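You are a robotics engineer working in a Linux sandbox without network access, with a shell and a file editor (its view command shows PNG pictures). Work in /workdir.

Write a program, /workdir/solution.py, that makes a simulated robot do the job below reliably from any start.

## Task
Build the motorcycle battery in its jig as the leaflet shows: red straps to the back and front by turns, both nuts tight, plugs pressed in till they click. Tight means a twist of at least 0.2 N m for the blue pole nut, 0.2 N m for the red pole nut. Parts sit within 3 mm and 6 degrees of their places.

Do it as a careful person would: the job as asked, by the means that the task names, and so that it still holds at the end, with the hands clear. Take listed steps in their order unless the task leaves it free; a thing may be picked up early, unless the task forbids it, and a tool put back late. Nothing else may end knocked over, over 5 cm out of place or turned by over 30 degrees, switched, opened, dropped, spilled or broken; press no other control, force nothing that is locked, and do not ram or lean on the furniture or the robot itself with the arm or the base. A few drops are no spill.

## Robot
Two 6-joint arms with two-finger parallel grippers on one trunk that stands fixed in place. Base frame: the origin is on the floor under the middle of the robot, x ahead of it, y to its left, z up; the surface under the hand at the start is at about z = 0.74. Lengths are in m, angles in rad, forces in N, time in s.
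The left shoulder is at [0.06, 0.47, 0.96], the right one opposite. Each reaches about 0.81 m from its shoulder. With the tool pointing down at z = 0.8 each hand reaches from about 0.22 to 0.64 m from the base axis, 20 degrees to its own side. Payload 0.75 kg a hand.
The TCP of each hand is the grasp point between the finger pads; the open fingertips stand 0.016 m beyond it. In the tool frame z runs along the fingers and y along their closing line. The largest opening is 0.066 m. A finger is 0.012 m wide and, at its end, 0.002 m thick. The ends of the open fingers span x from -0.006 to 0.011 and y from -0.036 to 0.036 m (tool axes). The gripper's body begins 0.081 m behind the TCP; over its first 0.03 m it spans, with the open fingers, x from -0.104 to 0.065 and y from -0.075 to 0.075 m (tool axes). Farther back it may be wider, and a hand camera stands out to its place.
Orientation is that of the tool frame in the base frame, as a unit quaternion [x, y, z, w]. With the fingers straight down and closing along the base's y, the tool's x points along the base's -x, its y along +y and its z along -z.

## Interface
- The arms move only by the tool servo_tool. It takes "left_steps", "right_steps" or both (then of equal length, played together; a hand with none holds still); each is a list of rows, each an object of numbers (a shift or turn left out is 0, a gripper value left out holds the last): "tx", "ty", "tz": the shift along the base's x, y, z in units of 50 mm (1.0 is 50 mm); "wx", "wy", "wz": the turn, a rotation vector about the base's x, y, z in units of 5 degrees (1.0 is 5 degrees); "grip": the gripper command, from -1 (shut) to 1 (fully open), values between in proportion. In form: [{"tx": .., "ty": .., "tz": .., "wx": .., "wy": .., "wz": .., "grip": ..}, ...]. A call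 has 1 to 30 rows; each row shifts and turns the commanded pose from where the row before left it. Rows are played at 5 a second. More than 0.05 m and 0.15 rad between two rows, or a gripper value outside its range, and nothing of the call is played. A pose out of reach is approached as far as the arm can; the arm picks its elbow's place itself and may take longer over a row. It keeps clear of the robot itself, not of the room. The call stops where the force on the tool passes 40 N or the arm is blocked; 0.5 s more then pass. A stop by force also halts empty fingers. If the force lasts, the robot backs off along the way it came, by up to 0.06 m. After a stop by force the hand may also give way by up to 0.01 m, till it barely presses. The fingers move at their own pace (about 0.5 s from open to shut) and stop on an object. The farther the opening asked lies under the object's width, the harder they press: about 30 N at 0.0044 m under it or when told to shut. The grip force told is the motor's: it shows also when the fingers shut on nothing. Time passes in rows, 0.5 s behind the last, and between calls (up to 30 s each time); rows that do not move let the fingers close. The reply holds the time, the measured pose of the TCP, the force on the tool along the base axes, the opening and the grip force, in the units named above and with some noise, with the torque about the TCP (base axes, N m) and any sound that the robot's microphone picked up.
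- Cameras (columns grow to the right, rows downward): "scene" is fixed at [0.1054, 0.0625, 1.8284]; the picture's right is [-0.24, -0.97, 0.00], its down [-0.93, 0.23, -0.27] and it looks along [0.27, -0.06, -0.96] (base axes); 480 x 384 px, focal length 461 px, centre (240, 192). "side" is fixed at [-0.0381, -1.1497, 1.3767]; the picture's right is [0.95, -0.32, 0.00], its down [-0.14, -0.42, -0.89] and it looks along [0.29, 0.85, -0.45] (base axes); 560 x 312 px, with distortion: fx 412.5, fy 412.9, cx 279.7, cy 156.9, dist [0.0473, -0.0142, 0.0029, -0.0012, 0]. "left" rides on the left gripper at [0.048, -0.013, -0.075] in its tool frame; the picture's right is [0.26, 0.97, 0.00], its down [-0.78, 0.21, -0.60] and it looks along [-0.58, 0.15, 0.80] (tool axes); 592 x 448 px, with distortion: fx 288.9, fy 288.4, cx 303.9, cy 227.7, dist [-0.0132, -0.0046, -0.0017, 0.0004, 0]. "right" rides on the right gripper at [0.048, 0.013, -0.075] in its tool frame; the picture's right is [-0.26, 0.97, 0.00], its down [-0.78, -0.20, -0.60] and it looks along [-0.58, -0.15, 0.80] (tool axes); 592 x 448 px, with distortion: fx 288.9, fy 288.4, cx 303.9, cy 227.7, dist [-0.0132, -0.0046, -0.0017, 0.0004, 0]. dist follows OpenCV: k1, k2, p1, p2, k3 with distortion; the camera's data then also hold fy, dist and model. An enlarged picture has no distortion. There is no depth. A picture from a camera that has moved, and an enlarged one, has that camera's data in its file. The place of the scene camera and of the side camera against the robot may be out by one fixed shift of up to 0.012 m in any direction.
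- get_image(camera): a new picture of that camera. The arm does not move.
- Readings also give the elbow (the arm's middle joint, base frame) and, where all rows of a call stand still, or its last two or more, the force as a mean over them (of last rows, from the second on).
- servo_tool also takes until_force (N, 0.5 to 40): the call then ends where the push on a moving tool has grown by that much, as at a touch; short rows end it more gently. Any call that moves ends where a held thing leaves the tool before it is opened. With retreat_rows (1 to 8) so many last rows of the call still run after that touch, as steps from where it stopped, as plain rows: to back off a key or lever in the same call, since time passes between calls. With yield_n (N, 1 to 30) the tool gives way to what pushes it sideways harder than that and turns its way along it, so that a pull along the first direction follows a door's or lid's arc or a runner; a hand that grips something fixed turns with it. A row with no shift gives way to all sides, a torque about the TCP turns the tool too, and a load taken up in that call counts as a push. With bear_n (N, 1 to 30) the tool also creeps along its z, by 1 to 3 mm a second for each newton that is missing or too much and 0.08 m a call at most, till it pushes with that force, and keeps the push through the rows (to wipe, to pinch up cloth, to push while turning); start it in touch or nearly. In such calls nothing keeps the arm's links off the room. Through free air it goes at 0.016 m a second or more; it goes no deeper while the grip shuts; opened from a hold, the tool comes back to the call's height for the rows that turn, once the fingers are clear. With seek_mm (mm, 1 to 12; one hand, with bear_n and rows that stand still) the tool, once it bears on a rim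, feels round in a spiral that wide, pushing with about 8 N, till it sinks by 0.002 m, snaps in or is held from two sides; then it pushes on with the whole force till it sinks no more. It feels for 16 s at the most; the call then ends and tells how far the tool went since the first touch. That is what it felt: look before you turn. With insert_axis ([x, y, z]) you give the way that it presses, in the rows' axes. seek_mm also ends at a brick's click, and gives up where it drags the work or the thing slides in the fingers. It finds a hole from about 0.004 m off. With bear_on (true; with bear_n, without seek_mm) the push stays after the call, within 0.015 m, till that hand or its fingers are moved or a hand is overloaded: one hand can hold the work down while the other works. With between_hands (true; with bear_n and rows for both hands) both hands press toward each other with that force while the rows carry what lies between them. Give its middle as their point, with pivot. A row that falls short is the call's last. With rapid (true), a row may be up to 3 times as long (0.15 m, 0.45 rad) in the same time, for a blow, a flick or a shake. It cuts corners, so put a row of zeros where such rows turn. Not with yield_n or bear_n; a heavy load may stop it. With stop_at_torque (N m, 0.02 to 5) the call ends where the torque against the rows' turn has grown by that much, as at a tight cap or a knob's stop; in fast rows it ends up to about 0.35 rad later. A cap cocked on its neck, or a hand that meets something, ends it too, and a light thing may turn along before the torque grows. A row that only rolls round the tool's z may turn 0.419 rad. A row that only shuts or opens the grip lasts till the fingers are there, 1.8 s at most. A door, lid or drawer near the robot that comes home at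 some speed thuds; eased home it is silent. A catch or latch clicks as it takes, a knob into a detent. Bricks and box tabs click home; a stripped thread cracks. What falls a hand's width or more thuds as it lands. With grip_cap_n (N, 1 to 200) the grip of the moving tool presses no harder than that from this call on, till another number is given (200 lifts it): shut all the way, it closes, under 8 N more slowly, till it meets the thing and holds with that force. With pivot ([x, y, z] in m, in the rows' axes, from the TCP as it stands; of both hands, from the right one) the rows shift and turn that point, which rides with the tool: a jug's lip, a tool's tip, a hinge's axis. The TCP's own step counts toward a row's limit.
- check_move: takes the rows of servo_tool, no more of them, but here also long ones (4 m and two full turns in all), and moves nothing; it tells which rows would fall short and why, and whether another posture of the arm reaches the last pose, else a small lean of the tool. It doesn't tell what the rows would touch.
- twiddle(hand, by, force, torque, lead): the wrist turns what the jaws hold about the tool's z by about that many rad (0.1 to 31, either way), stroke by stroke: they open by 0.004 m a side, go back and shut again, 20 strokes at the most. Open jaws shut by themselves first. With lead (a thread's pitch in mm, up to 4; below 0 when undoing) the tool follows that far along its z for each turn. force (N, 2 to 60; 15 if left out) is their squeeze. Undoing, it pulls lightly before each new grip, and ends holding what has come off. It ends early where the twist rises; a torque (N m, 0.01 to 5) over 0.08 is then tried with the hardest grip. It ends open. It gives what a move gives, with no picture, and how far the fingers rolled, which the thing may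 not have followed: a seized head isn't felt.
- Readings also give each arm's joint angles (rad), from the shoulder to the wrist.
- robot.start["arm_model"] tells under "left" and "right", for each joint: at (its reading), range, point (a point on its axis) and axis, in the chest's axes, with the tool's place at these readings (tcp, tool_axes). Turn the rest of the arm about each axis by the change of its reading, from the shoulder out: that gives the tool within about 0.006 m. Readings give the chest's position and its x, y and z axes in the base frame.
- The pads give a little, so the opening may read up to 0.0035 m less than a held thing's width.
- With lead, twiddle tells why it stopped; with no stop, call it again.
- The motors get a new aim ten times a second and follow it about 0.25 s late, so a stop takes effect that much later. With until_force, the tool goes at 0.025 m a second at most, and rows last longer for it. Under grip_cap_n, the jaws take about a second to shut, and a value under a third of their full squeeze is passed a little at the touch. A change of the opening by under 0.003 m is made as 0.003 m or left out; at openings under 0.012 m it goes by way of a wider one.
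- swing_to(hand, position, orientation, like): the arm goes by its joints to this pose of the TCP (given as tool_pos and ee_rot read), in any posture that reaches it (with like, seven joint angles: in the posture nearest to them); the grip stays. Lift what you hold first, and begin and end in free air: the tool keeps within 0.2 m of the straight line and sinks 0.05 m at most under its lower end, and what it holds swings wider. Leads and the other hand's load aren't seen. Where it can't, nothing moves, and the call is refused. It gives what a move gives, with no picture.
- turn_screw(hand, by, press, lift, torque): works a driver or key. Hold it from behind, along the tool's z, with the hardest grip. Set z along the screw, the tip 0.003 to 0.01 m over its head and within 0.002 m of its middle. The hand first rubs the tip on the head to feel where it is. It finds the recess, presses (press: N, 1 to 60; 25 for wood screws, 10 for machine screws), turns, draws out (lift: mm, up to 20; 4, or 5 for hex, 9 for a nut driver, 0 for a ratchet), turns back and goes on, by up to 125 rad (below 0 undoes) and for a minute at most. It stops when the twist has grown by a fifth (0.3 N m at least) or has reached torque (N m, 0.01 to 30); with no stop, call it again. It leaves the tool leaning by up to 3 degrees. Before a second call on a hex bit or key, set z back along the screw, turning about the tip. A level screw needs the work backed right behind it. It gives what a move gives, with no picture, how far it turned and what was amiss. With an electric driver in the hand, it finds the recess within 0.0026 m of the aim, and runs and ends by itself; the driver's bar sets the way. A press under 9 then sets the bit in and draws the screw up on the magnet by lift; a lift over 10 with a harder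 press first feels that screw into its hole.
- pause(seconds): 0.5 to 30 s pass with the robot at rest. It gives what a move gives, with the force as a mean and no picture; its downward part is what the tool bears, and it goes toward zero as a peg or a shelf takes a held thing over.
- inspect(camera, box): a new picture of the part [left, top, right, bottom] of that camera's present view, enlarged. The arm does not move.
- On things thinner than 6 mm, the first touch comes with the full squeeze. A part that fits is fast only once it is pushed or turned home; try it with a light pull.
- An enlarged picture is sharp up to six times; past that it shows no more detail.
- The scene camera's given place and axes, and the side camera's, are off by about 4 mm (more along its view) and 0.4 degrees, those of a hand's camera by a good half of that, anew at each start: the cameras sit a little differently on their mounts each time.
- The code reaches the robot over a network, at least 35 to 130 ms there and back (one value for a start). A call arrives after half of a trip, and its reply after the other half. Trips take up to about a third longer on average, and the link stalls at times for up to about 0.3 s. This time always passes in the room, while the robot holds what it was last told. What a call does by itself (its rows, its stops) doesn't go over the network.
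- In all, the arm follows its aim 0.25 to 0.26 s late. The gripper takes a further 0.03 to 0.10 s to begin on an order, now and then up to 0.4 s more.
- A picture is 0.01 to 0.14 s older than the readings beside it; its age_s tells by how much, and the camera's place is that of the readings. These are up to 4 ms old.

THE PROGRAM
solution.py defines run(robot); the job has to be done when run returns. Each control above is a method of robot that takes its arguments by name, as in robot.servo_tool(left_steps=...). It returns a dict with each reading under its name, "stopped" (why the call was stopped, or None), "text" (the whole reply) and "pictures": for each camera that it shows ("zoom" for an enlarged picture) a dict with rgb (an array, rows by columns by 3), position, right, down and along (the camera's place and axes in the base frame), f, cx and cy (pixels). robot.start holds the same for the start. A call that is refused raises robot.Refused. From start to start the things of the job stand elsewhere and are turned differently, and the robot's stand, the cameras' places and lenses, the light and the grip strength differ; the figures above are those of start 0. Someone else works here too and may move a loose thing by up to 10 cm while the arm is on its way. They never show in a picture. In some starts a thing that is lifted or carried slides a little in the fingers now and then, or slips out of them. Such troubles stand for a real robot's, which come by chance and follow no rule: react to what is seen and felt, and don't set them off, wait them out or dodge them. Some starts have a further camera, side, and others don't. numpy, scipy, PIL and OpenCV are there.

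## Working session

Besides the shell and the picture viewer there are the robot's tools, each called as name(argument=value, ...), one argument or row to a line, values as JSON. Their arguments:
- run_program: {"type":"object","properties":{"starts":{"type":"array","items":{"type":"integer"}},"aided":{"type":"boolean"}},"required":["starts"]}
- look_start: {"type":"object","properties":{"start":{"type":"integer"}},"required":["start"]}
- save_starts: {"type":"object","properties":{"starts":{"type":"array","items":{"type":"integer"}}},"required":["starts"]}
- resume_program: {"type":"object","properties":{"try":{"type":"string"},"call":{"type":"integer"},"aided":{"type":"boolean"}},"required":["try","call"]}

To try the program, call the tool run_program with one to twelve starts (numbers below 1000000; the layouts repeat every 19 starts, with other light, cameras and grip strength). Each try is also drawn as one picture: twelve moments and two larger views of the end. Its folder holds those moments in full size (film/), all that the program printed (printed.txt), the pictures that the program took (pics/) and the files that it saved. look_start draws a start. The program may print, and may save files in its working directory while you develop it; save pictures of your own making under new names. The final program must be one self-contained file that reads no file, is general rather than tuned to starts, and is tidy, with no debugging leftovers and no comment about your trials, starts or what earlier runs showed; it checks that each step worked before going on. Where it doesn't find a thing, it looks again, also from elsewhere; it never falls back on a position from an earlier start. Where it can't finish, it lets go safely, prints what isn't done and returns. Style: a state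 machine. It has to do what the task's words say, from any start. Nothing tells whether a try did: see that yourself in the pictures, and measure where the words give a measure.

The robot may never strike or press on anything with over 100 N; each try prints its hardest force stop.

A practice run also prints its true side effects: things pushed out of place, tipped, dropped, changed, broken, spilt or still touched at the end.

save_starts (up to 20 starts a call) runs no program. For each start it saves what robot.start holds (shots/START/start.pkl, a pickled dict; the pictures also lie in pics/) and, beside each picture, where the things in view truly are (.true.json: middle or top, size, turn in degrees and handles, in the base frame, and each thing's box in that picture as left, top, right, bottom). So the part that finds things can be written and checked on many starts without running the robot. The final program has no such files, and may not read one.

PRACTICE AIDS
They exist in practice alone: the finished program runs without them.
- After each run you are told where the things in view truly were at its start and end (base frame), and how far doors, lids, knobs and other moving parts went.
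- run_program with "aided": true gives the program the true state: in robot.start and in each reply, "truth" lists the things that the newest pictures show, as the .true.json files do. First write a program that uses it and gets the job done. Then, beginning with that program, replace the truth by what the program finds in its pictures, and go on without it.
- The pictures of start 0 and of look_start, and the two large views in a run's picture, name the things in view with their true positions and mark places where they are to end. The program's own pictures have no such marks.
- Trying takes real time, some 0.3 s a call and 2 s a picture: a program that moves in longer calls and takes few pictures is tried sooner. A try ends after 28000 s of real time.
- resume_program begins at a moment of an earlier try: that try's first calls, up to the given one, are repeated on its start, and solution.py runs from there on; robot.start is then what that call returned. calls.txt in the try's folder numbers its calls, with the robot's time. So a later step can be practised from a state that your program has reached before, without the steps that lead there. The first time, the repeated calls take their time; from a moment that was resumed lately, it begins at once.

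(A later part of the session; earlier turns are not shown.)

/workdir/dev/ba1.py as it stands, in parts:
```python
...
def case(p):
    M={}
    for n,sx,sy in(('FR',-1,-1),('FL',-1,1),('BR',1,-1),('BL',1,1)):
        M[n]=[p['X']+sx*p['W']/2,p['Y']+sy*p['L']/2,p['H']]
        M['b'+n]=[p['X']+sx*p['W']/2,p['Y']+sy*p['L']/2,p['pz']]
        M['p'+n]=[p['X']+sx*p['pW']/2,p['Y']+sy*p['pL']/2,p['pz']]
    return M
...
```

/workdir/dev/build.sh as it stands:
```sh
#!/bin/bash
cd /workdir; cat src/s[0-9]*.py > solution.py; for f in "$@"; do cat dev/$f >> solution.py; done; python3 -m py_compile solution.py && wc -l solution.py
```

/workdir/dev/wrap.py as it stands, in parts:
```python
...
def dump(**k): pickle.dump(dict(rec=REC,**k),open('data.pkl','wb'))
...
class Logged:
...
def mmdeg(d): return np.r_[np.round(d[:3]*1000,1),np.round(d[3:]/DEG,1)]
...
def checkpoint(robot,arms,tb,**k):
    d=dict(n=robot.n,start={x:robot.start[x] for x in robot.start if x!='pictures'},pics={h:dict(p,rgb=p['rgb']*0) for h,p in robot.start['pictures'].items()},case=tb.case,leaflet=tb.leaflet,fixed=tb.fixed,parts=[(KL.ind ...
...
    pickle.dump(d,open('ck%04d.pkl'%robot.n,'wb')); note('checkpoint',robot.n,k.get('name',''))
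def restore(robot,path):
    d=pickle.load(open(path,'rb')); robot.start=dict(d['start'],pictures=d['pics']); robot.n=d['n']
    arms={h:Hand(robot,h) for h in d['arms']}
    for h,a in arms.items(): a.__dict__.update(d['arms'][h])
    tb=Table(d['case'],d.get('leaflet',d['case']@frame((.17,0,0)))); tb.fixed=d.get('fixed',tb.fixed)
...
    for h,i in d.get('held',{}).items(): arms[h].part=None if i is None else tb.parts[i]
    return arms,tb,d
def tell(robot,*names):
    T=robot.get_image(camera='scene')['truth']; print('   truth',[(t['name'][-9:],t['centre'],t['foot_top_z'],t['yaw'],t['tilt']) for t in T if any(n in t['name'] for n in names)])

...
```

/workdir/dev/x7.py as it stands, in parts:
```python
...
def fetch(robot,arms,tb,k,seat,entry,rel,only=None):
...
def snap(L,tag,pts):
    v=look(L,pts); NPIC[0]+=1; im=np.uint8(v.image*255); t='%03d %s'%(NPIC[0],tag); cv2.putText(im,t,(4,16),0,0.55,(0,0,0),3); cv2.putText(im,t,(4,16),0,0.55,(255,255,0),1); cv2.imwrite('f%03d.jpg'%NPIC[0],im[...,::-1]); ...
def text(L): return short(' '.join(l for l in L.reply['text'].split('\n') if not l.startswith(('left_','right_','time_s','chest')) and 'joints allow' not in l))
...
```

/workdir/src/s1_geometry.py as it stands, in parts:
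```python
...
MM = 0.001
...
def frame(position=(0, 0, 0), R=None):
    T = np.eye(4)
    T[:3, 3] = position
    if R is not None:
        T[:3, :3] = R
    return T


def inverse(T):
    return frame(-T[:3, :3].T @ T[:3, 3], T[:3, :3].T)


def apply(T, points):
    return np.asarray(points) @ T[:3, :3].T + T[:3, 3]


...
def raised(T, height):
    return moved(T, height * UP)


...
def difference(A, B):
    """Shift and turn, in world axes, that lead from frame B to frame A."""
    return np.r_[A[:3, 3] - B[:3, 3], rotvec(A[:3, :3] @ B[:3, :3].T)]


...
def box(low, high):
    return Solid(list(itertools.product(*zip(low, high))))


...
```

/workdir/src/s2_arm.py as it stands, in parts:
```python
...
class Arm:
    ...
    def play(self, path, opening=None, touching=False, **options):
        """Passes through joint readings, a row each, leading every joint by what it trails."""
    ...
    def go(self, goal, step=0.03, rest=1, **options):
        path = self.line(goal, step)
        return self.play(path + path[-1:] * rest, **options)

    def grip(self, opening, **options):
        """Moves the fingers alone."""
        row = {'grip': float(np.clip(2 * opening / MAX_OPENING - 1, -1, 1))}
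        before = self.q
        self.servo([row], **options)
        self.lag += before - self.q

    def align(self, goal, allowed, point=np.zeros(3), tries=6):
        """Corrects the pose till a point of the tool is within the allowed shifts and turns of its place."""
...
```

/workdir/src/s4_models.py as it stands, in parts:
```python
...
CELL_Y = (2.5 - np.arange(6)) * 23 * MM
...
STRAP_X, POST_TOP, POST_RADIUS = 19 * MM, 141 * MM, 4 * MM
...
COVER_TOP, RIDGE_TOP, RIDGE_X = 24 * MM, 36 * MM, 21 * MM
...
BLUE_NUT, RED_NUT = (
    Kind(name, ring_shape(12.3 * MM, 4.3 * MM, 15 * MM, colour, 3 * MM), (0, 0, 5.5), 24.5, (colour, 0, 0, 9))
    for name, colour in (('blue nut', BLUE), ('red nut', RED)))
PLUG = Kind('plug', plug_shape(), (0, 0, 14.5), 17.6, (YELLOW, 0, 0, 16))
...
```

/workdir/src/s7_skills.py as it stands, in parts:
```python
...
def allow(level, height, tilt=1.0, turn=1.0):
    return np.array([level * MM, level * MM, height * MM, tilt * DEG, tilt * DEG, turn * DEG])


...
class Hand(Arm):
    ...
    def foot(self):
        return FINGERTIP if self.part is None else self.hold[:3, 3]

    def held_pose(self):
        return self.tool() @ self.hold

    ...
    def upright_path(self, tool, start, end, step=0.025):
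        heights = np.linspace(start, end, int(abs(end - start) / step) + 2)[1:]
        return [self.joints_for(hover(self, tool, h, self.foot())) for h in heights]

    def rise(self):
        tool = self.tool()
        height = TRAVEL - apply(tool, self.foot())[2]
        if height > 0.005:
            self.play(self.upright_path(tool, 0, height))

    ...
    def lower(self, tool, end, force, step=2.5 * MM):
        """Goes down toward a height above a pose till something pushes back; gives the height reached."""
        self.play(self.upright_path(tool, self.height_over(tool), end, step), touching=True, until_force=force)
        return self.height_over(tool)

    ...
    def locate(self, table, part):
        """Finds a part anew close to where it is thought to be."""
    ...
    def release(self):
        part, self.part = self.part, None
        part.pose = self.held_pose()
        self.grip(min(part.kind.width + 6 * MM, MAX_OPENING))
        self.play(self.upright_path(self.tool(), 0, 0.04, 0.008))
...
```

```bash
cd /workdir; cat src/s5_look.py src/s6_plan.py
```

```text
# ---------------------------------------------------------------- looking with a hand's camera

def look(arm, points=None):
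    """A picture from the hand, enlarged to these points if any are given."""
    whole = View(arm.robot.start['pictures'][arm.name], arm.camera())
    if points is not None:
        u = np.clip(whole.pixels(np.reshape(points, (-1, 3))), 0, whole.size)
        half = whole.size / 2 * max(1 / 5, ((np.ptp(u, axis=0) + 24) / whole.size).max())
    if points is None or half[0] > 0.4 * whole.size[0]:
        picture = arm.robot.get_image(camera=arm.name)['pictures'][arm.name]
    else:
        middle = np.clip((u.min(0) + u.max(0)) / 2, half, whole.size - half)
        corners = [int(round(v)) for v in (*(middle - half), *(middle + half))]
        picture = arm.robot.inspect(camera=arm.name, box=corners)['pictures']['zoom']
    view = View(picture, arm.camera())
    view.blockers.append((hand_shadow(arm.opening), arm.tool(), 1.2 * MM))
    return view


def seen_from(arm, pose):
    """Covariance, in a thing's own axes, of where it shows given the doubt about the camera."""
    carry = adjoint(inverse(pose) @ frame(arm.camera()[:3, 3]))
    return carry @ arm.camera_covariance() @ carry.T


def find_fingers(arm):
    """Measures how the camera sits on the hand from the fingertips in its picture."""
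    shape, tool = hand_shape(arm.opening), arm.camera() @ inverse(arm.mount)
    view = look(arm, apply(tool, shape.rows[:, :3] * 1.1))
    view.blockers = []
    carry = adjoint(frame(arm.mount[:3, 3]))
    fit = view.search(shape, tool, carry @ spread(2.5 * MM, 0.25 * DEG) @ carry.T, 30)
    return fit.score, inverse(fit.pose) @ view.camera


def sight_case(arm, case, shape):
    """Looks at the case and adds what that tells about the arm to its calibration."""
    rough = len(arm.sightings) < 2
    view = look(arm, None if rough else apply(case, shape.rows[:, :3]))
    covariance = seen_from(arm, case)
    if rough:
        fit = view.search(shape, case, covariance, 80, np.arange(-6, 7, 3) * DEG, (0.93, 1, 1.07))
    else:
        fit = view.search(shape, case, covariance, 25)
    if fit.score < 0.4:
        return False
    camera = case @ inverse(fit.pose) @ view.camera
    carry = adjoint(moved(case, -camera[:3, 3]))
    arm.sightings.append((arm.q, camera, carry @ np.linalg.inv(fit.information + np.eye(6)) @ carry.T))
    arm.calibrate()
    return True


def viewing_pose(arm, target, eye, turn):
    """The tool's pose with its camera at the eye and the target clear of the fingers."""
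    ray = unit(target - eye)
    sight = unit(np.array([-0.27, -0.1 * arm.side, 1]))
    level = rot_z(turn)[:, 1]
    R = Rotation.align_vectors([ray, level], [sight, (0, 1, 0)], weights=(1000, 1))[0].as_matrix()
    return frame(eye - R @ arm.lens[:3, 3], R)


def calibration_poses(arm, case):
    """Yields, one after the other, the views of the case that tell most about the arm."""
    random = np.random.default_rng(0)
    target = case[:3, 3] + 0.07 * UP
    poses = []
    for _ in range(1500):
        eye = np.array([random.uniform(0.18, case[0, 3] + 0.08), -arm.side * random.uniform(-0.15, 0.42),
                        random.uniform(0.97, 1.12)])
        tool = viewing_pose(arm, target, eye, random.uniform(-1.7, 1.7))
        away = eye - target
        if (np.linalg.norm(away) < 0.48 and away[2] > 0.5 * np.linalg.norm(away) and tool[2, 3] > 0.965
                and tool[0, 3] > 0.2 and tool[2, 1] ** 2 < 0.4 and arm.strain(tool) < 0.7):
            poses.append(tool)
    senses = np.array([arm.sensitivity(arm.joints_for(tool)) for tool in poses])
    distances = np.array([np.linalg.norm(tool[:3, 3] - target) for tool in poses])
    while poses:
        gain = np.linalg.slogdet(senses @ arm.doubt @ senses.transpose(0, 2, 1) + spread(0.6 * MM, 0.15 * DEG))[1]
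        effort = [np.abs(difference(tool, arm.tool())[3:]).max() for tool in poses]
        best = np.argmax(gain - 0.4 * np.array(effort) - distances * (20 if len(arm.sightings) < 2 else 3))
        senses, distances = np.delete(senses, best, 0), np.delete(distances, best)
        yield poses.pop(best)



# ---------------------------------------------------------------- the table, and ways to move things

TRAVEL = TABLE + 0.18           # height at which the lowest point of hand and load passes over all else
TABLE_FRONT = -0.19             # how far the table can be used in front of the case's middle
HAND_BODY = [box((-0.027, -0.076, -0.112), (0.027, 0.076, -0.079)),
             box((0.02, -0.028, -0.125), (0.068, 0.028, -0.071)),
             box((-0.105, -0.026, -0.14), (-0.02, 0.026, -0.086)),
             column(0, 0, 0.045, -0.25, -0.11)]
HAND_CLOUD = np.concatenate([solid.cloud(0.012) for solid in finger_solids(0.04) + HAND_BODY])
RACK_SLOT = box((-0.04, -0.024, -0.006), (0.04, 0.024, 0.026))          # about the foot of a group
TRAY_SOCKET = box((-0.02, -0.02, -0.007), (0.02, 0.02, 0.0105))         # about the foot of a plug
LEANS = sorted(np.arange(-90, 91, 5) * DEG, key=abs)

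Move = namedtuple('Move', 'cost arm grasp target')
NO_MOVE = Move(np.inf, None, None, None)


class Part:
    def __init__(self, kind, pose):
        self.kind, self.pose, self.fitted = kind, pose, False


class Table:
    """What is known to stand on the table."""

    def __init__(self, case, leaflet):
        self.case, self.leaflet = case, leaflet
        self.parts = []
        self.fixed = np.r_[apply(case, CASE.cloud()), apply(leaflet, LEAFLET.solids[0][0].cloud(6 * MM))]

    def obstacles(self, but):
        return np.concatenate([self.fixed] + [apply(part.pose, part.kind.cloud)
                                              for part in self.parts if part is not but])

    def blockers(self, but):
        return [(part.kind.shape, part.pose, 0.3 * MM) for part in self.parts if part not in but]

    def free_spots(self, part, rest):
        """Poses with room around them in which the part can be put down between the arms."""
        cell, corner = 4 * MM, np.array([0.1, -0.5])
        free = np.ones((180, 250), bool)
        taken = np.clip((self.obstacles(part)[:, :2] - corner) / cell, 0, (179, 249)).astype(int)
        free[taken[:, 0], taken[:, 1]] = False
        free[:int((max(0.22, self.case[0, 3] + TABLE_FRONT) - corner[0]) / cell)] = False
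        room = distance_transform_edt(free) * cell
        places = np.array(list(itertools.product(np.arange(0.26, 0.66, 0.012), np.arange(-0.3, 0.3, 0.012))))
        upright = tilt_of(rest) < 0.1
        for yaw in np.arange(0, 360, 360 if upright and part.kind.round else 30) * DEG:
            pose = frame(R=rot_z(yaw)) @ rest
            footprint = np.unique(np.round(apply(pose, part.kind.cloud)[:, :2] / (2 * cell)), axis=0) * 2 * cell
            cells = ((places[:, None] + footprint - corner) / cell).astype(int)
            gap = room[cells[..., 0], cells[..., 1]].min(1)
            for y in (-0.12, -0.04, 0.04, 0.12):
                best = np.argmax(np.where(gap > 0.014, np.minimum(gap, 0.05), -1)
                                 - 0.2 * np.linalg.norm(places - (0.32, y), axis=1))
                if gap[best] > 0.014:
                    yield moved(pose, (*places[best], TABLE))


def clearance(tool, solids, points):
    """The least distance of the hand from some points."""
    local, least = apply(inverse(tool), points), 0.012
    for solid in solids:
        near = local[((local > solid.points.min(0) - least) & (local < solid.points.max(0) + least)).all(1)]
        least = min(least, solid.distance(near).min(initial=least))
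    return least


def trunk_gap(arm, tool):
    """How far the hand, where the robot reckons it to be, stays from the robot's own trunk."""
    if tool[0, 3] > 0.38:
        return 0.1
    x, y, z = apply(arm.chain(arm.joints_for(tool))[0], HAND_CLOUD).T
    return min(np.maximum(x - 0.18, z - 0.83).min(), np.max([x - 0.15, 0.36 - abs(y), z - 0.95], axis=0).min())


def hover(arm, tool, height, point=FINGERTIP):
    """The pose raised, and tipped toward the shoulder about a point of the tool if it is too far."""
    tool = raised(tool, height)
    pivot = apply(tool, point)
    tip = frame(pivot, rot(unit(np.cross(UP, arm.shoulder - pivot)) * DEG)) @ frame(-pivot)
    for _ in range(35):
        if arm.stretch(tool) < 0.594:
            break
        tool = tip @ tool
    return tool


class Stance:
    """A pose of a part, from which it has to go straight up by so much, and how it can be held there."""

    def __init__(self, table, part, pose, rise=0.02, gap=12 * MM):
        self.kind, self.pose, self.rise = part.kind, pose, rise
        self.fingers = finger_solids(min(part.kind.width + gap, MAX_OPENING))
        self.table, self.part = table, part
        self.efforts = functools.cache(self.efforts)

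    def points(self):
        points = self.table.obstacles(self.part)
        return points[np.linalg.norm(points - self.pose[:3, 3] - 0.1 * UP, axis=1) < 0.27]

    def efforts(self, arm, lean):
        """What speaks against each hold. Any holds of a round part are as good as another for the other end."""
        return np.array([self.effort(arm, self.pose @ self.kind.grasp(hold, lean)) + abs(slide) / 0.04
                         for hold, (_, slide) in enumerate(self.kind.holds)])

    def effort(self, arm, tool):
        slant = np.arccos(np.clip(-tool[2, 2], -1, 1))
        if slant > 56 * DEG or abs(tool[2, 1]) > 0.13 or arm.stretch(raised(tool, self.rise)) > 0.598:
            return np.inf
        strain = max(arm.strain(tool), arm.strain(raised(tool, self.rise)), (0.03 - trunk_gap(arm, tool)) / 0.02)
        if strain >= 1:
            return np.inf
        above = hover(arm, tool, 0.07)
        fingers = clearance(tool, self.fingers, self.points)
        body = min(clearance(tool, HAND_BODY, self.points), apply(tool, HAND_CLOUD[HAND_CLOUD[:, 2] < -0.06])[:, 2].min() - TABLE,
                   clearance(above, self.fingers + HAND_BODY, self.points) if above[2, 2] != tool[2, 2] else 1)
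        if fingers < 0.5 * MM or body < 3 * MM:
            return np.inf
        return (0.5 * (slant / (25 * DEG)) ** 2 + 2 * strain ** 2
                + 2 * max(0, 1 - fingers / (5 * MM)) ** 2 + 3 * max(0, 1 - body / (12 * MM)) ** 2)


def best_move(arms, start, end, limit=np.inf):
    """The easiest way for one arm to take a part from one stance to another, if it costs less than the limit."""
    kind, best = start.kind, NO_MOVE
    tilts = np.array([tilt_of(start.pose), tilt_of(end.pose)])
    for lean, arm in itertools.product(LEANS, arms):
        slants = np.abs(abs(lean) - tilts)
        if slants.max() > 56 * DEG or 0.5 * (slants ** 2).sum() / (25 * DEG) ** 2 > min(limit, best.cost):
            continue
        picks = start.efforts(arm, lean) + (0.3 if lean < 0 else 0)
        if picks.min() > min(limit, best.cost):
            continue
        places = end.efforts(arm, lean)
        i, j = (picks.argmin(), places.argmin()) if kind.round else [(picks + places).argmin()] * 2
        if picks[i] + places[j] < min(limit, best.cost):
            target = end.pose @ frame(R=rot_z(kind.holds[j, 0] - kind.holds[i, 0]))
            best = Move(picks[i] + places[j], arm, kind.grasp(i, lean), target)
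    return best


def plan(table, arms, part, goal):
    """The first move on the easiest way to a goal, by way of the table if need be, and whether it is the last."""
    start, detour = Stance(table, part, part.pose), 4.0 if part.kind in (SEAL, BUSH, COVER) + NUTS else 7.0
    best = best_move(arms, start, goal)
    if best.cost < detour:
        return best, True
    direct = best
    spots = [Stance(table, part, pose) for pose in table.free_spots(part, part.kind.rests[0])]
    for spot in spots:
        first = best_move(arms, start, spot, best.cost - detour)
        if first.arm:
            cost = first.cost + detour + best_move(arms, spot, goal, best.cost - detour - first.cost).cost
            best = first._replace(cost=cost) if cost < best.cost else best
    if best.arm:
        return best, best is direct
    lying = min(part.kind.rests, key=lambda rest: np.linalg.norm(rest[2, :3] - part.pose[2, :3]))
    onward = [(spot, best_move(arms, spot, goal).cost) for spot in spots]
    for spot in (Stance(table, part, pose) for pose in table.free_spots(part, lying)):
        first = best_move(arms, start, spot, best.cost)
        for second, rest in onward if first.arm else ():
            cost = first.cost + rest + best_move(arms, spot, second, best.cost - first.cost - rest).cost
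            best = first._replace(cost=cost) if cost < best.cost else best
    return best._replace(cost=best.cost + 2 * detour), False
```

```bash
cd /workdir; cat src/s7_skills.py dev/wrap.py dev/x7.py dev/x9.py
```

```text
# ---------------------------------------------------------------- handling parts

def allow(level, height, tilt=1.0, turn=1.0):
    return np.array([level * MM, level * MM, height * MM, tilt * DEG, tilt * DEG, turn * DEG])


def about(point, covariance):
    """A covariance given about a point, told about the origin."""
    carry = adjoint(frame(point))
    return carry @ covariance @ carry.T


def keep_turn(covariance):
    """A round part's turn about its own axis is not to be fitted."""
    covariance[5, :] = covariance[:, 5] = 0
    covariance[5, 5] = 1e-8
    return covariance


class Hand(Arm):
    """An arm with what it holds."""

    def __init__(self, robot, name):
        super().__init__(robot, name)
        self.part, self.hold = None, None       # hold: the part's pose in the tool's axes

    def foot(self):
        return FINGERTIP if self.part is None else self.hold[:3, 3]

    def held_pose(self):
        return self.tool() @ self.hold

    def height_over(self, tool):
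        return apply(self.tool(), self.foot())[2] - apply(tool, self.foot())[2]

    def upright_path(self, tool, start, end, step=0.025):
        heights = np.linspace(start, end, int(abs(end - start) / step) + 2)[1:]
        return [self.joints_for(hover(self, tool, h, self.foot())) for h in heights]

    def rise(self):
        tool = self.tool()
        height = TRAVEL - apply(tool, self.foot())[2]
        if height > 0.005:
            self.play(self.upright_path(tool, 0, height))

    def approach(self, tool, height):
        """Goes over the top of everything to a height above a pose."""
        self.rise()
        top = max(height, TRAVEL - apply(tool, self.foot())[2])
        self.sweep(hover(self, tool, top, self.foot()), self.foot())
        if top > height:
            path = self.upright_path(tool, top, height)
            self.play(path + path[-1:] * 2)

    def park(self):
        self.rise()
        self.sweep(frame((0.25, -0.42 * self.side, 1.03), hand_axes(0, 0)))

    def lower(self, tool, end, force, step=2.5 * MM):
        """Goes down toward a height above a pose till something pushes back; gives the height reached."""
        self.play(self.upright_path(tool, self.height_over(tool), end, step), touching=True, until_force=force)
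        return self.height_over(tool)

    def view_of(self, table, shape, pose, but, spare=6 * MM):
        low, high = shape.rows[:, :3].min(0) - spare, shape.rows[:, :3].max(0) + spare
        view = look(self, apply(pose, box(low, high).points))
        view.blockers += table.blockers([self.part] + but)
        if self.part:
            view.blockers.append((self.part.kind.shape, self.held_pose(), 0.5 * MM))
        return view

    def locate(self, table, part):
        """Finds a part anew close to where it is thought to be."""
        kind = part.kind
        view = self.view_of(table, kind.shape, part.pose, [part], 10 * MM)
        level = adjoint(frame(kind.grip, part.pose[:3, :3].T))
        covariance = level @ spread(np.array([4, 4, 1]) * MM, np.array([0.5, 0.5, 4]) * DEG) @ level.T
        scale = view.scale(apply(part.pose, kind.grip))
        return view.search(kind.shape, part.pose, keep_turn(covariance) if kind.round else covariance,
                           8 * MM * scale, sharp=view.sharpness())

    def inspect_hold(self):
        """Measures how the part sits in the fingers."""
        kind, pose = self.part.kind, self.held_pose()
        view = look(self, apply(pose, kind.shape.rows[:, :3]) + np.array([-4, 4])[:, None, None] * MM)
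        carry = adjoint(inverse(self.hold) @ frame(FINGERTIP))
        covariance = carry @ spread(np.array([1.5, 0.5, 1]) * MM, np.array([1, 3, 1.5]) * DEG) @ carry.T
        fit = view.search(kind.shape, pose, keep_turn(covariance) if kind.round else covariance,
                          3 * MM * view.scale(pose[:3, 3]), sharp=view.sharpness())
        if fit.score > 0.4:
            self.hold = inverse(self.tool()) @ fit.pose
        return fit.score

    def reach_down(self, tool):
        """Brings the open fingers around a part."""
        self.go(raised(tool, 0.015), 0.01)
        self.align(raised(tool, 0.015), allow(2, 4, 2, 2), FINGERTIP, 2)
        self.lower(tool, 0, 6, 4 * MM)
        self.align(tool, allow(1.5, 1.2, 2, 2), FINGERTIP, 3)

    def close_on(self, part, grasp):
        """Shuts the fingers, which centre the part, and tells whether they have it."""
        kind = part.kind
        self.grip(0, grip_cap_n=SQUEEZE[0] if kind is SEAL else 200)
        if not kind.width - 7 * MM < self.opening < kind.width + 3 * MM:
            return False
        slip = untwist(frame(-FINGERTIP) @ inverse(self.tool()) @ part.pose @ grasp @ frame(FINGERTIP))
        self.part = part
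        self.hold = frame(FINGERTIP) @ twist(slip * (1, 0, 1, 0, 1, 0)) @ frame(-FINGERTIP) @ inverse(grasp)
        return True

    def release(self):
        part, self.part = self.part, None
        part.pose = self.held_pose()
        self.grip(min(part.kind.width + 6 * MM, MAX_OPENING))
        self.play(self.upright_path(self.tool(), 0, 0.04, 0.008))
SQUEEZE=[10]

# ---- dev only
import pickle, time
np.set_printoptions(precision=4, suppress=True, linewidth=200)
REC=[]; NPIC=[0]
def draw(view,shape,pose,im=None,colour=(255,0,255)):
    im=np.uint8(view.image*255) if im is None else im
    rows=shape.rows[view.showing(shape,pose)]
    for p in view.pixels(apply(pose,rows[:,:3])): cv2.circle(im,tuple(np.int32(np.round(p*16))),12,colour,-1,cv2.LINE_AA,4)
    return im
def keep(tag,view,arm=None,**k):
    REC.append(dict(tag=tag,rgb=np.uint8(view.image*255+.5),focal=view.focal,centre=view.centre,camera=view.camera,tool=None if arm is None else arm.tool(),opening=None if arm is None else arm.opening,hand=None if arm is None else arm.name,**k))
def dump(**k): pickle.dump(dict(rec=REC,**k),open('data.pkl','wb'))
def truth(robot,cam='scene'):
    return robot.get_image(camera=cam).get('truth')
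def park(a): a.sweep(frame((0.25,-0.42*a.side,1.03),hand_axes(0,0)))
def case_of(robot):
    g=[t for t in robot.start['truth'] if t['name']=='minus end group'][0]['centre']
    return frame((g[0]+.02,g[1]-.262,TABLE))
def setup(robot,case,views=8,names=('left','right')):
    arms={h:Hand(robot,h) for h in('left','right')}; shape=case_shape()
    pass
    for a in arms.values(): park(a)
    for h in names:
        a=arms[h]; found=[]
        for k,tool in zip(range(views),calibration_poses(a,case)):
            a.sweep(tool)
            ok=sight_case(a,case,shape)
            if not ok: print(h,k,'no case')
            if k<3: found.append(find_fingers(a))
        a.lens=max(found,key=lambda f:f[0])[1]
        print(h,'fingers',[(round(float(f[0]),2),np.round(f[1][:3,3]*1000,1)) for f in found])
        M=np.array([difference(c,a.camera(q)) for q,c,_ in a.sightings])
        print(h,'rms',np.round(M.std(0)*1000,2),'err',np.round(a.errors*1000,1))
        park(a)
    return arms
def short(t):
    import re
    for a,b in(('the force on the tool changed by as much as was asked','force'),("; the commanded pose now lies on the row's line, as far along as the tool got",''),(r' \((left|right) hand\)','')): t=re.sub(a,b,t)
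    return t[:600]
class Logged:
    def __init__(s,robot): s.r=robot; s.start=robot.start; s.Refused=robot.Refused; s.f=open('log.txt','w'); s.n=0; s.last=None; LOG[0]=s
    def __getattr__(s,name):
        def call(**k):
            s.n+=1
            rep=getattr(s.r,name)(**k)
            if 'truth' in rep: s.last=rep['truth']
            h='left' if 'left_steps' in k or k.get('hand')=='left' else 'right'
            kk={a:b for a,b in k.items() if not a.endswith('_steps')}
            if h+'_steps' in k:
                rows=k[h+'_steps']; tot=[sum(r.get(a,0) for r in rows)*m for a,m in zip(('tx','ty','tz','wx','wy','wz'),(50,50,50,5,5,5))]
                kk['rows']=len(rows); kk['sum']=np.round(tot,1).tolist(); kk['g']=[round(r['grip'],2) for r in rows if 'grip' in r]
            if h+'_tool_pos' in rep:
                extra=[l for l in rep['text'].split('\n') if not l.startswith(('left_','right_','time_s','chest')) and 'joints allow' not in l]
                s.f.write('%d %.1f %s %s %s | pos %s q %s F %s T %s open %.4f gf %.1f stop %s | %s\n'%(s.n,rep['time_s'],name,h,kk,rep[h+'_tool_pos'],rep[h+'_joint angles'],rep[h+'_contact_force'],rep[h+'_torque'],rep[h+'_opening'],rep[h+'_gripper_force'],'-' if not rep['stopped'] else 'STOP',short(' '.join(extra))))
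            else: s.f.write('%d %s %s\n'%(s.n,name,kk))
            s.f.flush()
            return rep
        return call
    def note(s,*a): s.f.write('# '+' '.join(map(str,a))+'\n'); s.f.flush()
def table_of(T,case):
    table=Table(case)
    K={'minus end group':MINUS,'small plate group':PLAIN,'plus end group':PLUS,'small battery cover':COVER,'post seal':SEAL,'terminal bush':BUSH,'blue pole nut':BLUE_NUT,'red pole nut':RED_NUT,'filler plug':PLUG}
    for t in T:
        k=K[t['name']]; c=t['centre']; z=0.746 if k in GROUPS else 0.747 if k is PLUG else TABLE
        table.parts.append(Part(k,frame((c[0],c[1],z),rot_z((t['yaw']+90)*DEG))))
        if k is PLUG: table.parts.append(Part(k,frame((c[0],c[1]-.036,z))))
    return table

_search=View.search; TAG=['']; SAVE=[True]
def _logged_search(view,shape,expected,covariance,*a,**k):
    fit=_search(view,shape,expected,covariance,*a,**k)
    import sys; f=sys._getframe(1); who=f.f_code.co_name
    if who not in('sight_case','find_fingers') or fit.score<0.4:
        NPIC[0]+=1; d=difference(fit.pose,expected); t='%03d %s %s %.2f'%(NPIC[0],who,TAG[0],fit.score)
        note(t,np.round(d[:3]*1000,1),np.round(d[3:]/DEG,1))
        if SAVE[0]:
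            im=draw(view,shape,fit.pose); cv2.putText(im,t,(4,16),0,0.55,(0,0,0),3); cv2.putText(im,t,(4,16),0,0.55,(255,255,0),1)
            cv2.imwrite('f%03d.jpg'%NPIC[0],im[...,::-1])
            me=f.f_locals.get('self'); me=me if isinstance(me,Arm) else f.f_locals.get('arm')
            REC.append(dict(tag=t,jpg=cv2.imencode('.png',np.uint8(view.image*255+.5))[1],focal=view.focal,centre=view.centre,camera=view.camera,tool=None if me is None else me.tool(),opening=None if me is None else me.opening,expected=expected,covariance=covariance,pose=fit.pose))
    return fit
View.search=_logged_search
LOG=[None]
def note(*a):
    if LOG[0]: LOG[0].note(*a)
def mmdeg(d): return np.r_[np.round(d[:3]*1000,1),np.round(d[3:]/DEG,1)]
KL=[MINUS,PLAIN,PLUS,COVER,SEAL,BUSH,BLUE_NUT,RED_NUT,PLUG]
def checkpoint(robot,arms,tb,**k):
    d=dict(n=robot.n,start={x:robot.start[x] for x in robot.start if x!='pictures'},pics={h:dict(p,rgb=p['rgb']*0) for h,p in robot.start['pictures'].items()},case=tb.case,leaflet=tb.leaflet,fixed=tb.fixed,parts=[(KL.index(p.kind),p.pose,p.fitted) for p in tb.parts],
      arms={h:{x:getattr(a,x) for x in('errors','doubt','sightings','lag','lens','q','opening','hold')} for h,a in arms.items()},held={h:None if a.part is None else tb.parts.index(a.part) for h,a in arms.items()},**k)
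    pickle.dump(d,open('ck%04d.pkl'%robot.n,'wb')); note('checkpoint',robot.n,k.get('name',''))
def restore(robot,path):
    d=pickle.load(open(path,'rb')); robot.start=dict(d['start'],pictures=d['pics']); robot.n=d['n']
    arms={h:Hand(robot,h) for h in d['arms']}
    for h,a in arms.items(): a.__dict__.update(d['arms'][h])
    tb=Table(d['case'],d.get('leaflet',d['case']@frame((.17,0,0)))); tb.fixed=d.get('fixed',tb.fixed)
    for k,pose,f in d['parts']: tb.parts.append(Part(KL[k],pose)); tb.parts[-1].fitted=f
    for h,i in d.get('held',{}).items(): arms[h].part=None if i is None else tb.parts[i]
    return arms,tb,d
def tell(robot,*names):
    T=robot.get_image(camera='scene')['truth']; print('   truth',[(t['name'][-9:],t['centre'],t['foot_top_z'],t['yaw'],t['tilt']) for t in T if any(n in t['name'] for n in names)])

def last_ck(run): return sorted(__import__('glob').glob('/workdir/runs/%s/ck*.pkl'%run))[-1]
def slant(g): return round(np.arctan2(g[2,0],-g[2,2])/DEG)
def fetch(robot,arms,tb,k,seat,entry,rel,only=None):
    case=tb.case; target=case@seat; TAG[0]=k.name
    p=min([p for p in tb.parts if p.kind is k and not p.fitted],key=lambda p:np.linalg.norm((p.pose-target)[:2,3]))
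    while True:
        m,last=plan(tb,only or list(arms.values()),p,Stance(tb,p,raised(target,rel),entry-rel+.005,6*MM)); L=m.arm
        print(TAG[0],L.name,'lean',slant(m.grasp),'cost',round(m.cost,1),last,m.target[:3,3])
        for a in arms.values():
            if a is not L and abs(a.tool()[1,3]+.42*a.side)>.03: a.park()
        L.grip(min(k.width+12*MM,MAX_OPENING)); L.approach(p.pose@m.grasp,0.035); f=L.locate(tb,p); assert f.score>.4; p.pose=f.pose
        L.reach_down(p.pose@m.grasp); e=mmdeg(difference(L.tool(),p.pose@m.grasp)); ok=L.close_on(p,m.grasp); print('   took',e,ok,L.opening)
        L.play(L.upright_path(L.tool(),0,0.04,0.01)); L.rise()
        if last: break
        L.approach(m.target@inverse(L.hold),0.03); s=L.inspect_hold(); print('   hold',round(s,2),mmdeg(untwist(m.grasp@L.hold))); tool=m.target@inverse(L.hold)
        L.go(raised(tool,.008),0.005); L.align(raised(tool,.008),allow(2,3,1,5),L.foot(),3); h=L.lower(tool,-.005,4,1.5*MM); print('   set down',mmdeg(difference(L.held_pose(),m.target)),bool(L.reply['stopped']))
        L.release(); p.pose=m.target; f=L.locate(tb,p); print('   seen',round(f.score,2),mmdeg(difference(f.pose,p.pose))); p.pose=f.pose
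    target=raised(m.target,-rel)
    L.approach(target@inverse(L.hold),entry+0.02); s=L.inspect_hold(); print('   hold',round(s,2),mmdeg(untwist(m.grasp@L.hold)))
    if k is PLUG: pose=[q for q in tb.parts if q.kind is COVER][0].pose; shape=COVER.shape; cov=seen_from(L,pose)+spread((.001,.001,.0005),(.003,.003,.01))
    else: pose=case@frame((seat[0,3],seat[1,3],CASE_FLOOR+POST_TOP)); shape=POST; cov=spread((.002,.002,.0007),.001)
    v=L.view_of(tb,shape,pose,[q for q in tb.parts if q.kind in GROUPS or q.kind is COVER and k is PLUG])
    f=v.search(shape,pose,cov,4*MM*v.scale(pose[:3,3]),sharp=v.sharpness()); print('   target',round(f.score,2),mmdeg(difference(f.pose,pose)))
    tgt=f.pose@inverse(pose)@target if f.score>0.4 else target
    return L,p,m,tgt
def snap(L,tag,pts):
    v=look(L,pts); NPIC[0]+=1; im=np.uint8(v.image*255); t='%03d %s'%(NPIC[0],tag); cv2.putText(im,t,(4,16),0,0.55,(0,0,0),3); cv2.putText(im,t,(4,16),0,0.55,(255,255,0),1); cv2.imwrite('f%03d.jpg'%NPIC[0],im[...,::-1]); return v
def text(L): return short(' '.join(l for l in L.reply['text'].split('\n') if not l.startswith(('left_','right_','time_s','chest')) and 'joints allow' not in l))
def seek(L,n,mm=4):
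    L.servo([{'tz':0.0}]*3,bear_n=n,seek_mm=mm,insert_axis=[0,0,-1]); L.lag=np.zeros(6)
def run(robot):
    robot=Logged(robot); arms,tb,d=restore(robot,sorted(__import__('glob').glob('/workdir/runs/023_start1/ck*.pkl'))[0]); case=tb.case; L=arms['left']; p=[p for p in tb.parts if p.kind is RED_NUT][0]
    try:
        tgt=d['tgt']; foot=tgt[:3,3]+(0,0,.008); yaw0=np.arctan2(L.tool()[1,1],L.tool()[0,1])-np.pi/2+L.q[5]*(-1)
        def tool(a,z): R=hand_axes(yaw0+a,0); return frame(foot+(0,0,z+.004)-R@(0.001,0,.0156),R)
        print([np.round(L.joints_for(tool(a,0))[5],2) for a in(-2.4,0,2.4)])
        def turn(a,b,z0,z1,step=.14,**o):
            n=int(abs(b-a)/step)+1; return L.play([L.joints_for(tool(a+(b-a)*k/n,z0+(z1-z0)*k/n)) for k in range(1,n+1)],**o)
        a=L.q[5]; z=0
        for s in range(12):
            turn(a,2.4,z,z); L.align(tool(2.4,z),allow(1.2,1.5,2,5),FINGERTIP,2); e0=mmdeg(difference(L.tool(),tool(2.4,z)))
            L.grip(0,grip_cap_n=15); T0=L.torque[2]; q0=L.q[5]; op=L.opening
            ok=turn(2.4,-2.4,z,z-.00095,touching=True,stop_at_torque=0.2); a=2.4+L.q[5]-q0; z-=(2.4-a)/6.283*.00125
            print(s,e0[:3],op,'->',round(a,2),mmdeg(difference(L.tool(),tool(a,z)))[:3],L.force,T0,L.torque[2],L.reply['left_gripper_force'],text(L))
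            if not ok: break
            L.grip(.033)
        tell(robot,'red'); checkpoint(robot,arms,tb,tgt=tgt)
        L.grip(.033); tell(robot,'red'); turn(a,a+1,z,z); a+=1
        for cap in(8,15,200):
            L.grip(0,grip_cap_n=cap); out=[]
            for k in range(10):
                L.read(robot.servo_tool(left_steps=[{'wz':-1.0},{'wz':0.},{'wz':0.}])); out.append((round(float(L.q[5]),3),round(float(L.torque[2]),2),round(L.opening*1000,1)))
                if text(L): print(text(L))
            print(cap,L.reply['left_gripper_force'],out); L.grip(.033); tell(robot,'red'); L.read(robot.servo_tool(left_steps=[{'wz':1.0}]*10))
    finally: dump()
```

resume_program(
  try="023_start1",
  call=386,
  aided=true,
)

```text
start 1: the program ran to its end; ended at 894 s after 98 calls; force stops 0; side effects: none; picture: runs/024_start1/film.png
truly, at the start (base frame, m): minus end group middle [0.39, 0.402, 0.816], turned -90.0 degrees; small plate group middle [0.39, 0.51, 0.8], turned -90.0 degrees; small plate group middle [0.39, 0.33, 0.8], turned -90.0 degrees; small plate group middle [0.39, 0.438, 0.8], turned -90.0 degrees; small plate group middle [0.39, 0.366, 0.8], turned -90.0 degrees; plus end group middle [0.39, 0.474, 0.816], turned 90.0 degrees; small battery cover middle [0.44, -0.093, 0.758], turned 110.0 degrees; post seal middle [0.463, -0.219, 0.744], turned -83.0 degrees; terminal bush middle [0.35, -0.344, 0.744], turned 19.0 degrees; post seal middle [0.238, -0.145, 0.744], turned -172.0 degrees; terminal bush middle [0.31, 0.114, 0.744], turned -156.0 degrees; blue pole nut middle [0.338, -0.092, 0.747], turned -84.0 degrees; red pole nut middle [0.24, -0.031, 0.747], turned -63.0 degrees; filler plug middle [0.294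, -0.213, 0.759], turned -90.0 degrees; filler plug middle [0.33, -0.213, 0.759], turned -90.0 degrees; filler plug middle [0.366, -0.213, 0.759], turned -90.0 degrees
truly, at the end (base frame, m): minus end group middle [0.411, 0.197, 0.822], turned -91.0 degrees; small battery cover middle [0.411, 0.14, 0.86], turned -90.0 degrees; post seal middle [0.391, 0.083, 0.87], turned -148.0 degrees; terminal bush middle [0.391, 0.083, 0.878], turned -44.0 degrees; post seal middle [0.234, -0.235, 0.744], turned -160.0 degrees; terminal bush middle [0.392, 0.197, 0.87], turned -49.0 degrees; blue pole nut middle [0.338, -0.092, 0.747], turned -84.0 degrees; red pole nut middle [0.391, 0.083, 0.89], turned 75.0 degrees; filler plug middle [0.294, -0.213, 0.759], turned -90.0 degrees; filler plug middle [0.33, -0.213, 0.759], turned -90.0 degrees; filler plug middle [0.366, -0.213, 0.759], turned -90.0 degrees; filler plug middle [0.294, -0.247, 0.759], turned -90.0 degrees; filler plug middle [0.33, -0.247, 0.759], turned -90.0 degrees; filler plug middle [0.366, -0.247, 0.759], turned -90.0 degrees; small battery case middle [0.41, 0.14, 0.798], turned -91.0 degrees; battery leaflet middle [0.672, 0.095, 0.873], turned -95.0 degrees
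[np.float64(-2.41), np.float64(-0.0), np.float64(2.4)]
0 [ 0.5 -0.1 -0.7] 0.0237 -> -2.4 [-2.1 -0.7  0.6] [-2.6  3.1  0.2] 0.0 0.04 12.8 
1 [-0.6  0.3  0.1] 0.0231 -> -2.4 [-1.9 -0.7  0.1] [-1.9  1.3  0.4] 0.03 -0.01 14.8 
2 [-0.3  0.3  0.5] 0.0226 -> -2.39 [-1.5 -1.1  0.2] [-1.6  1.6  1.1] -0.03 0.05 13.0 
3 [-0.2  0.3 -0.1] 0.023 -> -2.4 [-1.7 -1.   0. ] [-1.2  1.6 -0.1] -0.02 0.0 14.1 
4 [0.4 0.3 0.3] 0.0233 -> -2.4 [-1.7 -1.   0.4] [-2.7  1.7 -0.6] -0.02 0.03 14.8 
5 [0.1 0.1 0.2] 0.0233 -> -2.4 [-1.5 -0.8  0. ] [-0.4  0.9  0.5] -0.04 0.03 14.4 
6 [-0.1 -0.6 -0.1] 0.0231 -> -2.4 [-1.2 -0.5  0.2] [-0.9  1.3  1.5] 0.01 0.04 13.7 
7 [-0.   0.2 -0.2] 0.0234 -> -2.37 [-0.6 -0.5  0.1] [-2.2  2.1 -0.6] 0.0 0.22 14.7 
8 [0.5 0.1 0.2] 0.0226 -> 2.33 [-0.5 -0.4  0.2] [0.1 0.4 2.3] -0.01 -0.17 12.9 stopped in row 3: the torque grew by the amount asked; the commanded pose is now the measured one
   truth [(' pole nut', [0.392, 0.082, 0.89], [0.883, 0.898], 102.0, 0)]
   truth [(' pole nut', [0.392, 0.082, 0.89], [0.883, 0.898], 103.0, 0)]
8 6.6 [(2.986, 0.13, 23.4), (2.901, 0.18, 23.8), (2.806, 0.11, 24.2), (2.725, 0.15, 24.4), (2.629, 0.11, 24.1), (2.54, 0.09, 23.5), (2.44, 0.0, 23.5), (2.353, 0.0, 23.1), (2.271, 0.06, 23.0), (2.191, 0.08, 23.4)]
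   truth [(' pole nut', [0.391, 0.083, 0.89], [0.883, 0.898], 99.0, 0)]
15 14.5 [(2.995, 0.23, 22.6), (2.905, 0.21, 23.1), (2.82, 0.21, 23.5), (2.731, 0.25, 23.8), (2.637, 0.18, 24.1), (2.54, 0.14, 23.4), (2.457, 0.1, 22.9), (2.368, 0.1, 22.4), (2.29, 0.17, 22.2), (2.203, 0.22, 22.2)]
   truth [(' pole nut', [0.39, 0.083, 0.89], [0.883, 0.898], 94.0, 0)]
200 33.2 [(2.993, 0.21, 22.1), (2.925, 0.34, 22.2), (2.84, 0.41, 22.2), (2.756, 0.42, 22.4), (2.674, 0.52, 22.4), (2.593, 0.57, 22.6), (2.503, 0.56, 23.1), (2.403, 0.49, 23.5), (2.314, 0.42, 23.7), (2.197, 0.22, 23.3)]
   truth [(' pole nut', [0.391, 0.083, 0.89], [0.883, 0.898], 75.0, 0)]
```

```bash
cd /workdir; ls runs/023_start1/*.pkl runs/024_start1/*.pkl; cat > dev/x10.py <<'EOF'
def run(robot):
    robot=Logged(robot); arms,tb,d=restore(robot,'/workdir/runs/023_start1/ck0403.pkl'); case=tb.case
    try:
        L=arms['left']; L.grip(.04); L.play(L.upright_path(L.tool(),0,0.04,0.01)); L.rise()
        for p in tb.parts:
            if p.kind is RED_NUT: p.pose=case@frame((-STRAP_X,-CELL_Y[0],.142)); p.fitted=True
        for cell in (0,1,2):
            L,p,m,tgt=fetch(robot,arms,tb,PLUG,frame((RIDGE_X,CELL_Y[cell],.126)),0.011,0)
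            tool=tgt@inverse(L.hold)
            L.go(raised(tool,.016),0.005); L.align(raised(tool,.016),allow(1,2,1.5,5),L.foot(),4); print('   aligned',mmdeg(difference(L.held_pose(),raised(tgt,.016))))
            h=L.lower(tool,-.005,5,1.5*MM); print('   touch',round(h*1000,1),mmdeg(difference(L.held_pose(),tgt)),L.force,text(L)); tell(robot,'plug'); snap(L,'touch',apply(tgt,box((-.02,-.02,0),(.02,.02,.03)).points))
            if cell==0: checkpoint(robot,arms,tb,tgt=tgt)
            for F in (8,8,8):
                h=L.lower(tool,-.008,F,1.0*MM); print('   push',F,round(h*1000,1),L.force,text(L))
                if 'click' in L.reply['text']: break
            snap(L,'pushed',apply(tgt,box((-.02,-.02,0),(.02,.02,.03)).points))
            L.release(); p.pose=tgt; p.fitted=True; f=L.locate(tb,p); print('   seen',round(f.score,2),mmdeg(difference(f.pose,p.pose))); tell(robot,'plug')
        checkpoint(robot,arms,tb)
    finally: dump()
EOF
dev/build.sh wrap.py x7.py x10.py
```

```text
runs/023_start1/ck0386.pkl
runs/023_start1/ck0403.pkl
runs/023_start1/data.pkl
runs/024_start1/ck0439.pkl
runs/024_start1/data.pkl
1329 solution.py
```

resume_program(
  try="023_start1",
  call=403,
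  aided=true,
)

```text
start 1: the program crashed; ended at 1026 s after 63 calls; force stops 0; side effects: none; picture: runs/025_start1/film.png
truly, at the start (base frame, m): minus end group middle [0.39, 0.402, 0.816], turned -90.0 degrees; small plate group middle [0.39, 0.51, 0.8], turned -90.0 degrees; small plate group middle [0.39, 0.33, 0.8], turned -90.0 degrees; small plate group middle [0.39, 0.438, 0.8], turned -90.0 degrees; small plate group middle [0.39, 0.366, 0.8], turned -90.0 degrees; plus end group middle [0.39, 0.474, 0.816], turned 90.0 degrees; small battery cover middle [0.44, -0.093, 0.758], turned 110.0 degrees; post seal middle [0.463, -0.219, 0.744], turned -83.0 degrees; terminal bush middle [0.35, -0.344, 0.744], turned 19.0 degrees; post seal middle [0.238, -0.145, 0.744], turned -172.0 degrees; terminal bush middle [0.31, 0.114, 0.744], turned -156.0 degrees; blue pole nut middle [0.338, -0.092, 0.747], turned -84.0 degrees; red pole nut middle [0.24, -0.031, 0.747], turned -63.0 degrees; filler plug middle [0.294, -0.213, 0.759], turned -90.0 degrees; filler plug middle [0.33, -0.213, 0.759], turned -90.0 degrees; filler plug middle [0.366, -0.213, 0.759], turned -90.0 degrees
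truly, at the end (base frame, m): minus end group middle [0.411, 0.196, 0.822], turned -91.0 degrees; small battery cover middle [0.411, 0.139, 0.86], turned -91.0 degrees; post seal middle [0.39, 0.083, 0.87], turned -7.0 degrees; terminal bush middle [0.39, 0.083, 0.878], turned 103.0 degrees; post seal middle [0.234, -0.235, 0.744], turned -160.0 degrees; terminal bush middle [0.392, 0.196, 0.87], turned -43.0 degrees; blue pole nut middle [0.338, -0.092, 0.747], turned -84.0 degrees; red pole nut middle [0.39, 0.082, 0.89], turned 1.0 degrees; filler plug middle [0.294, -0.213, 0.759], turned -90.0 degrees; filler plug middle [0.432, 0.173, 0.879], turned -105.0 degrees; filler plug middle [0.489, 0.292, 0.752], turned -125.0 degrees; filler plug middle [0.294, -0.247, 0.759], turned -90.0 degrees; filler plug middle [0.33, -0.247, 0.759], turned -90.0 degrees; filler plug middle [0.366, -0.247, 0.759], turned -90.0 degrees; small battery case middle [0.41, 0.139, 0.798], turned -91.0 degrees
1], -90.0, 0), ('ller plug', [0.33, -0.213, 0.759], [0.747, 0.771], -90.0, 0), ('ller plug', [0.489, 0.292, 0.752], [0.74, 0.764], -125.0, 180), ('ller plug', [0.294, -0.247, 0.759], [0.747, 0.771], -90.0, 0), ('ller plug', [0.33, -0.247, 0.759], [0.747, 0.771], -90.0, 0), ('ller plug', [0.366, -0.247, 0.759], [0.747, 0.771], -90.0, 0)]
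plug left lean -45 cost 4.8 True [0.431  0.1745 0.866 ]
   took [ 0.9 -0.5  0.1 -0.4 -0.3 -0. ] True 0.0159
   hold 0.67 [-0.   0.  -0.4 -1.3 -0.3  0. ]
   target 0.63 [ 0.1 -2.9  1.6 -0.1 -0.   0.1]
   aligned [-0.8 -0.4 -1.1 -0.   0.  -0.1]
   touch 1.6 [ 1.5 -0.2  1.6 -0.5  0.2  0.5] [1.1 0.2 5.3] stopped in row 14: force
   truth [('ller plug', [0.294, -0.213, 0.759], [0.747, 0.771], -90.0, 0), ('ller plug', [0.433, 0.173, 0.88], [0.868, 0.893], -105.0, 3), ('ller plug', [0.489, 0.292, 0.752], [0.74, 0.764], -125.0, 180), ('ller plug', [0.294, -0.247, 0.759], [0.747, 0.771], -90.0, 0), ('ller plug', [0.33, -0.247, 0.759], [0.747, 0.771], -90.0, 0), ('ller plug', [0.366, -0.247, 0.759], [0.747, 0.771], -90.0, 0)]
   push 8 1.5 [-2.5  1.4  4. ] stopped in row 8: force
   push 8 0.4 [-2.5  1.   1.1] heard: snap stopped in row 8: force
   push 8 0.4 [-1.6  1.3  2.2] stopped in row 7: force
   seen 0.7 [ 0.9 -0.3  0.7  0.   0.  -0. ]
   truth [('ller plug', [0.294, -0.213, 0.759], [0.747, 0.771], -90.0, 0), ('ller plug', [0.432, 0.173, 0.879], [0.867, 0.891], -105.0, 0), ('ller plug', [0.489, 0.292, 0.752], [0.74, 0.764], -125.0, 180), ('ller plug', [0.294, -0.247, 0.759], [0.747, 0.771], -90.0, 0), ('ller plug', [0.33, -0.247, 0.759], [0.747, 0.771], -90.0, 0), ('ller plug', [0.366, -0.247, 0.759], [0.747, 0.771], -90.0, 0)]
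plug left lean -40 cost 4.2 True [0.431  0.1515 0.866 ]
Traceback (most recent call last):
  File "solution.py", line 1318, in run
    L,p,m,tgt=fetch(robot,arms,tb,PLUG,frame((RIDGE_X,CELL_Y[cell],.126)),0.011,0)
              ~~~~~^^^^^^^^^^^^^^^^^^^^^^^^^^^^^^^^^^^^^^^^^^^^^^^^^^^^^^^^^^^^^^^
  File "solution.py", line 1291, in fetch
    L.grip(min(k.width+12*MM,MAX_OPENING)); L.approach(p.pose@m.grasp,0.035); f=L.locate(tb,p); assert f.score>.4; p.pose=f.pose
                                                                                                       ^^^^^^^^^^
AssertionError
```

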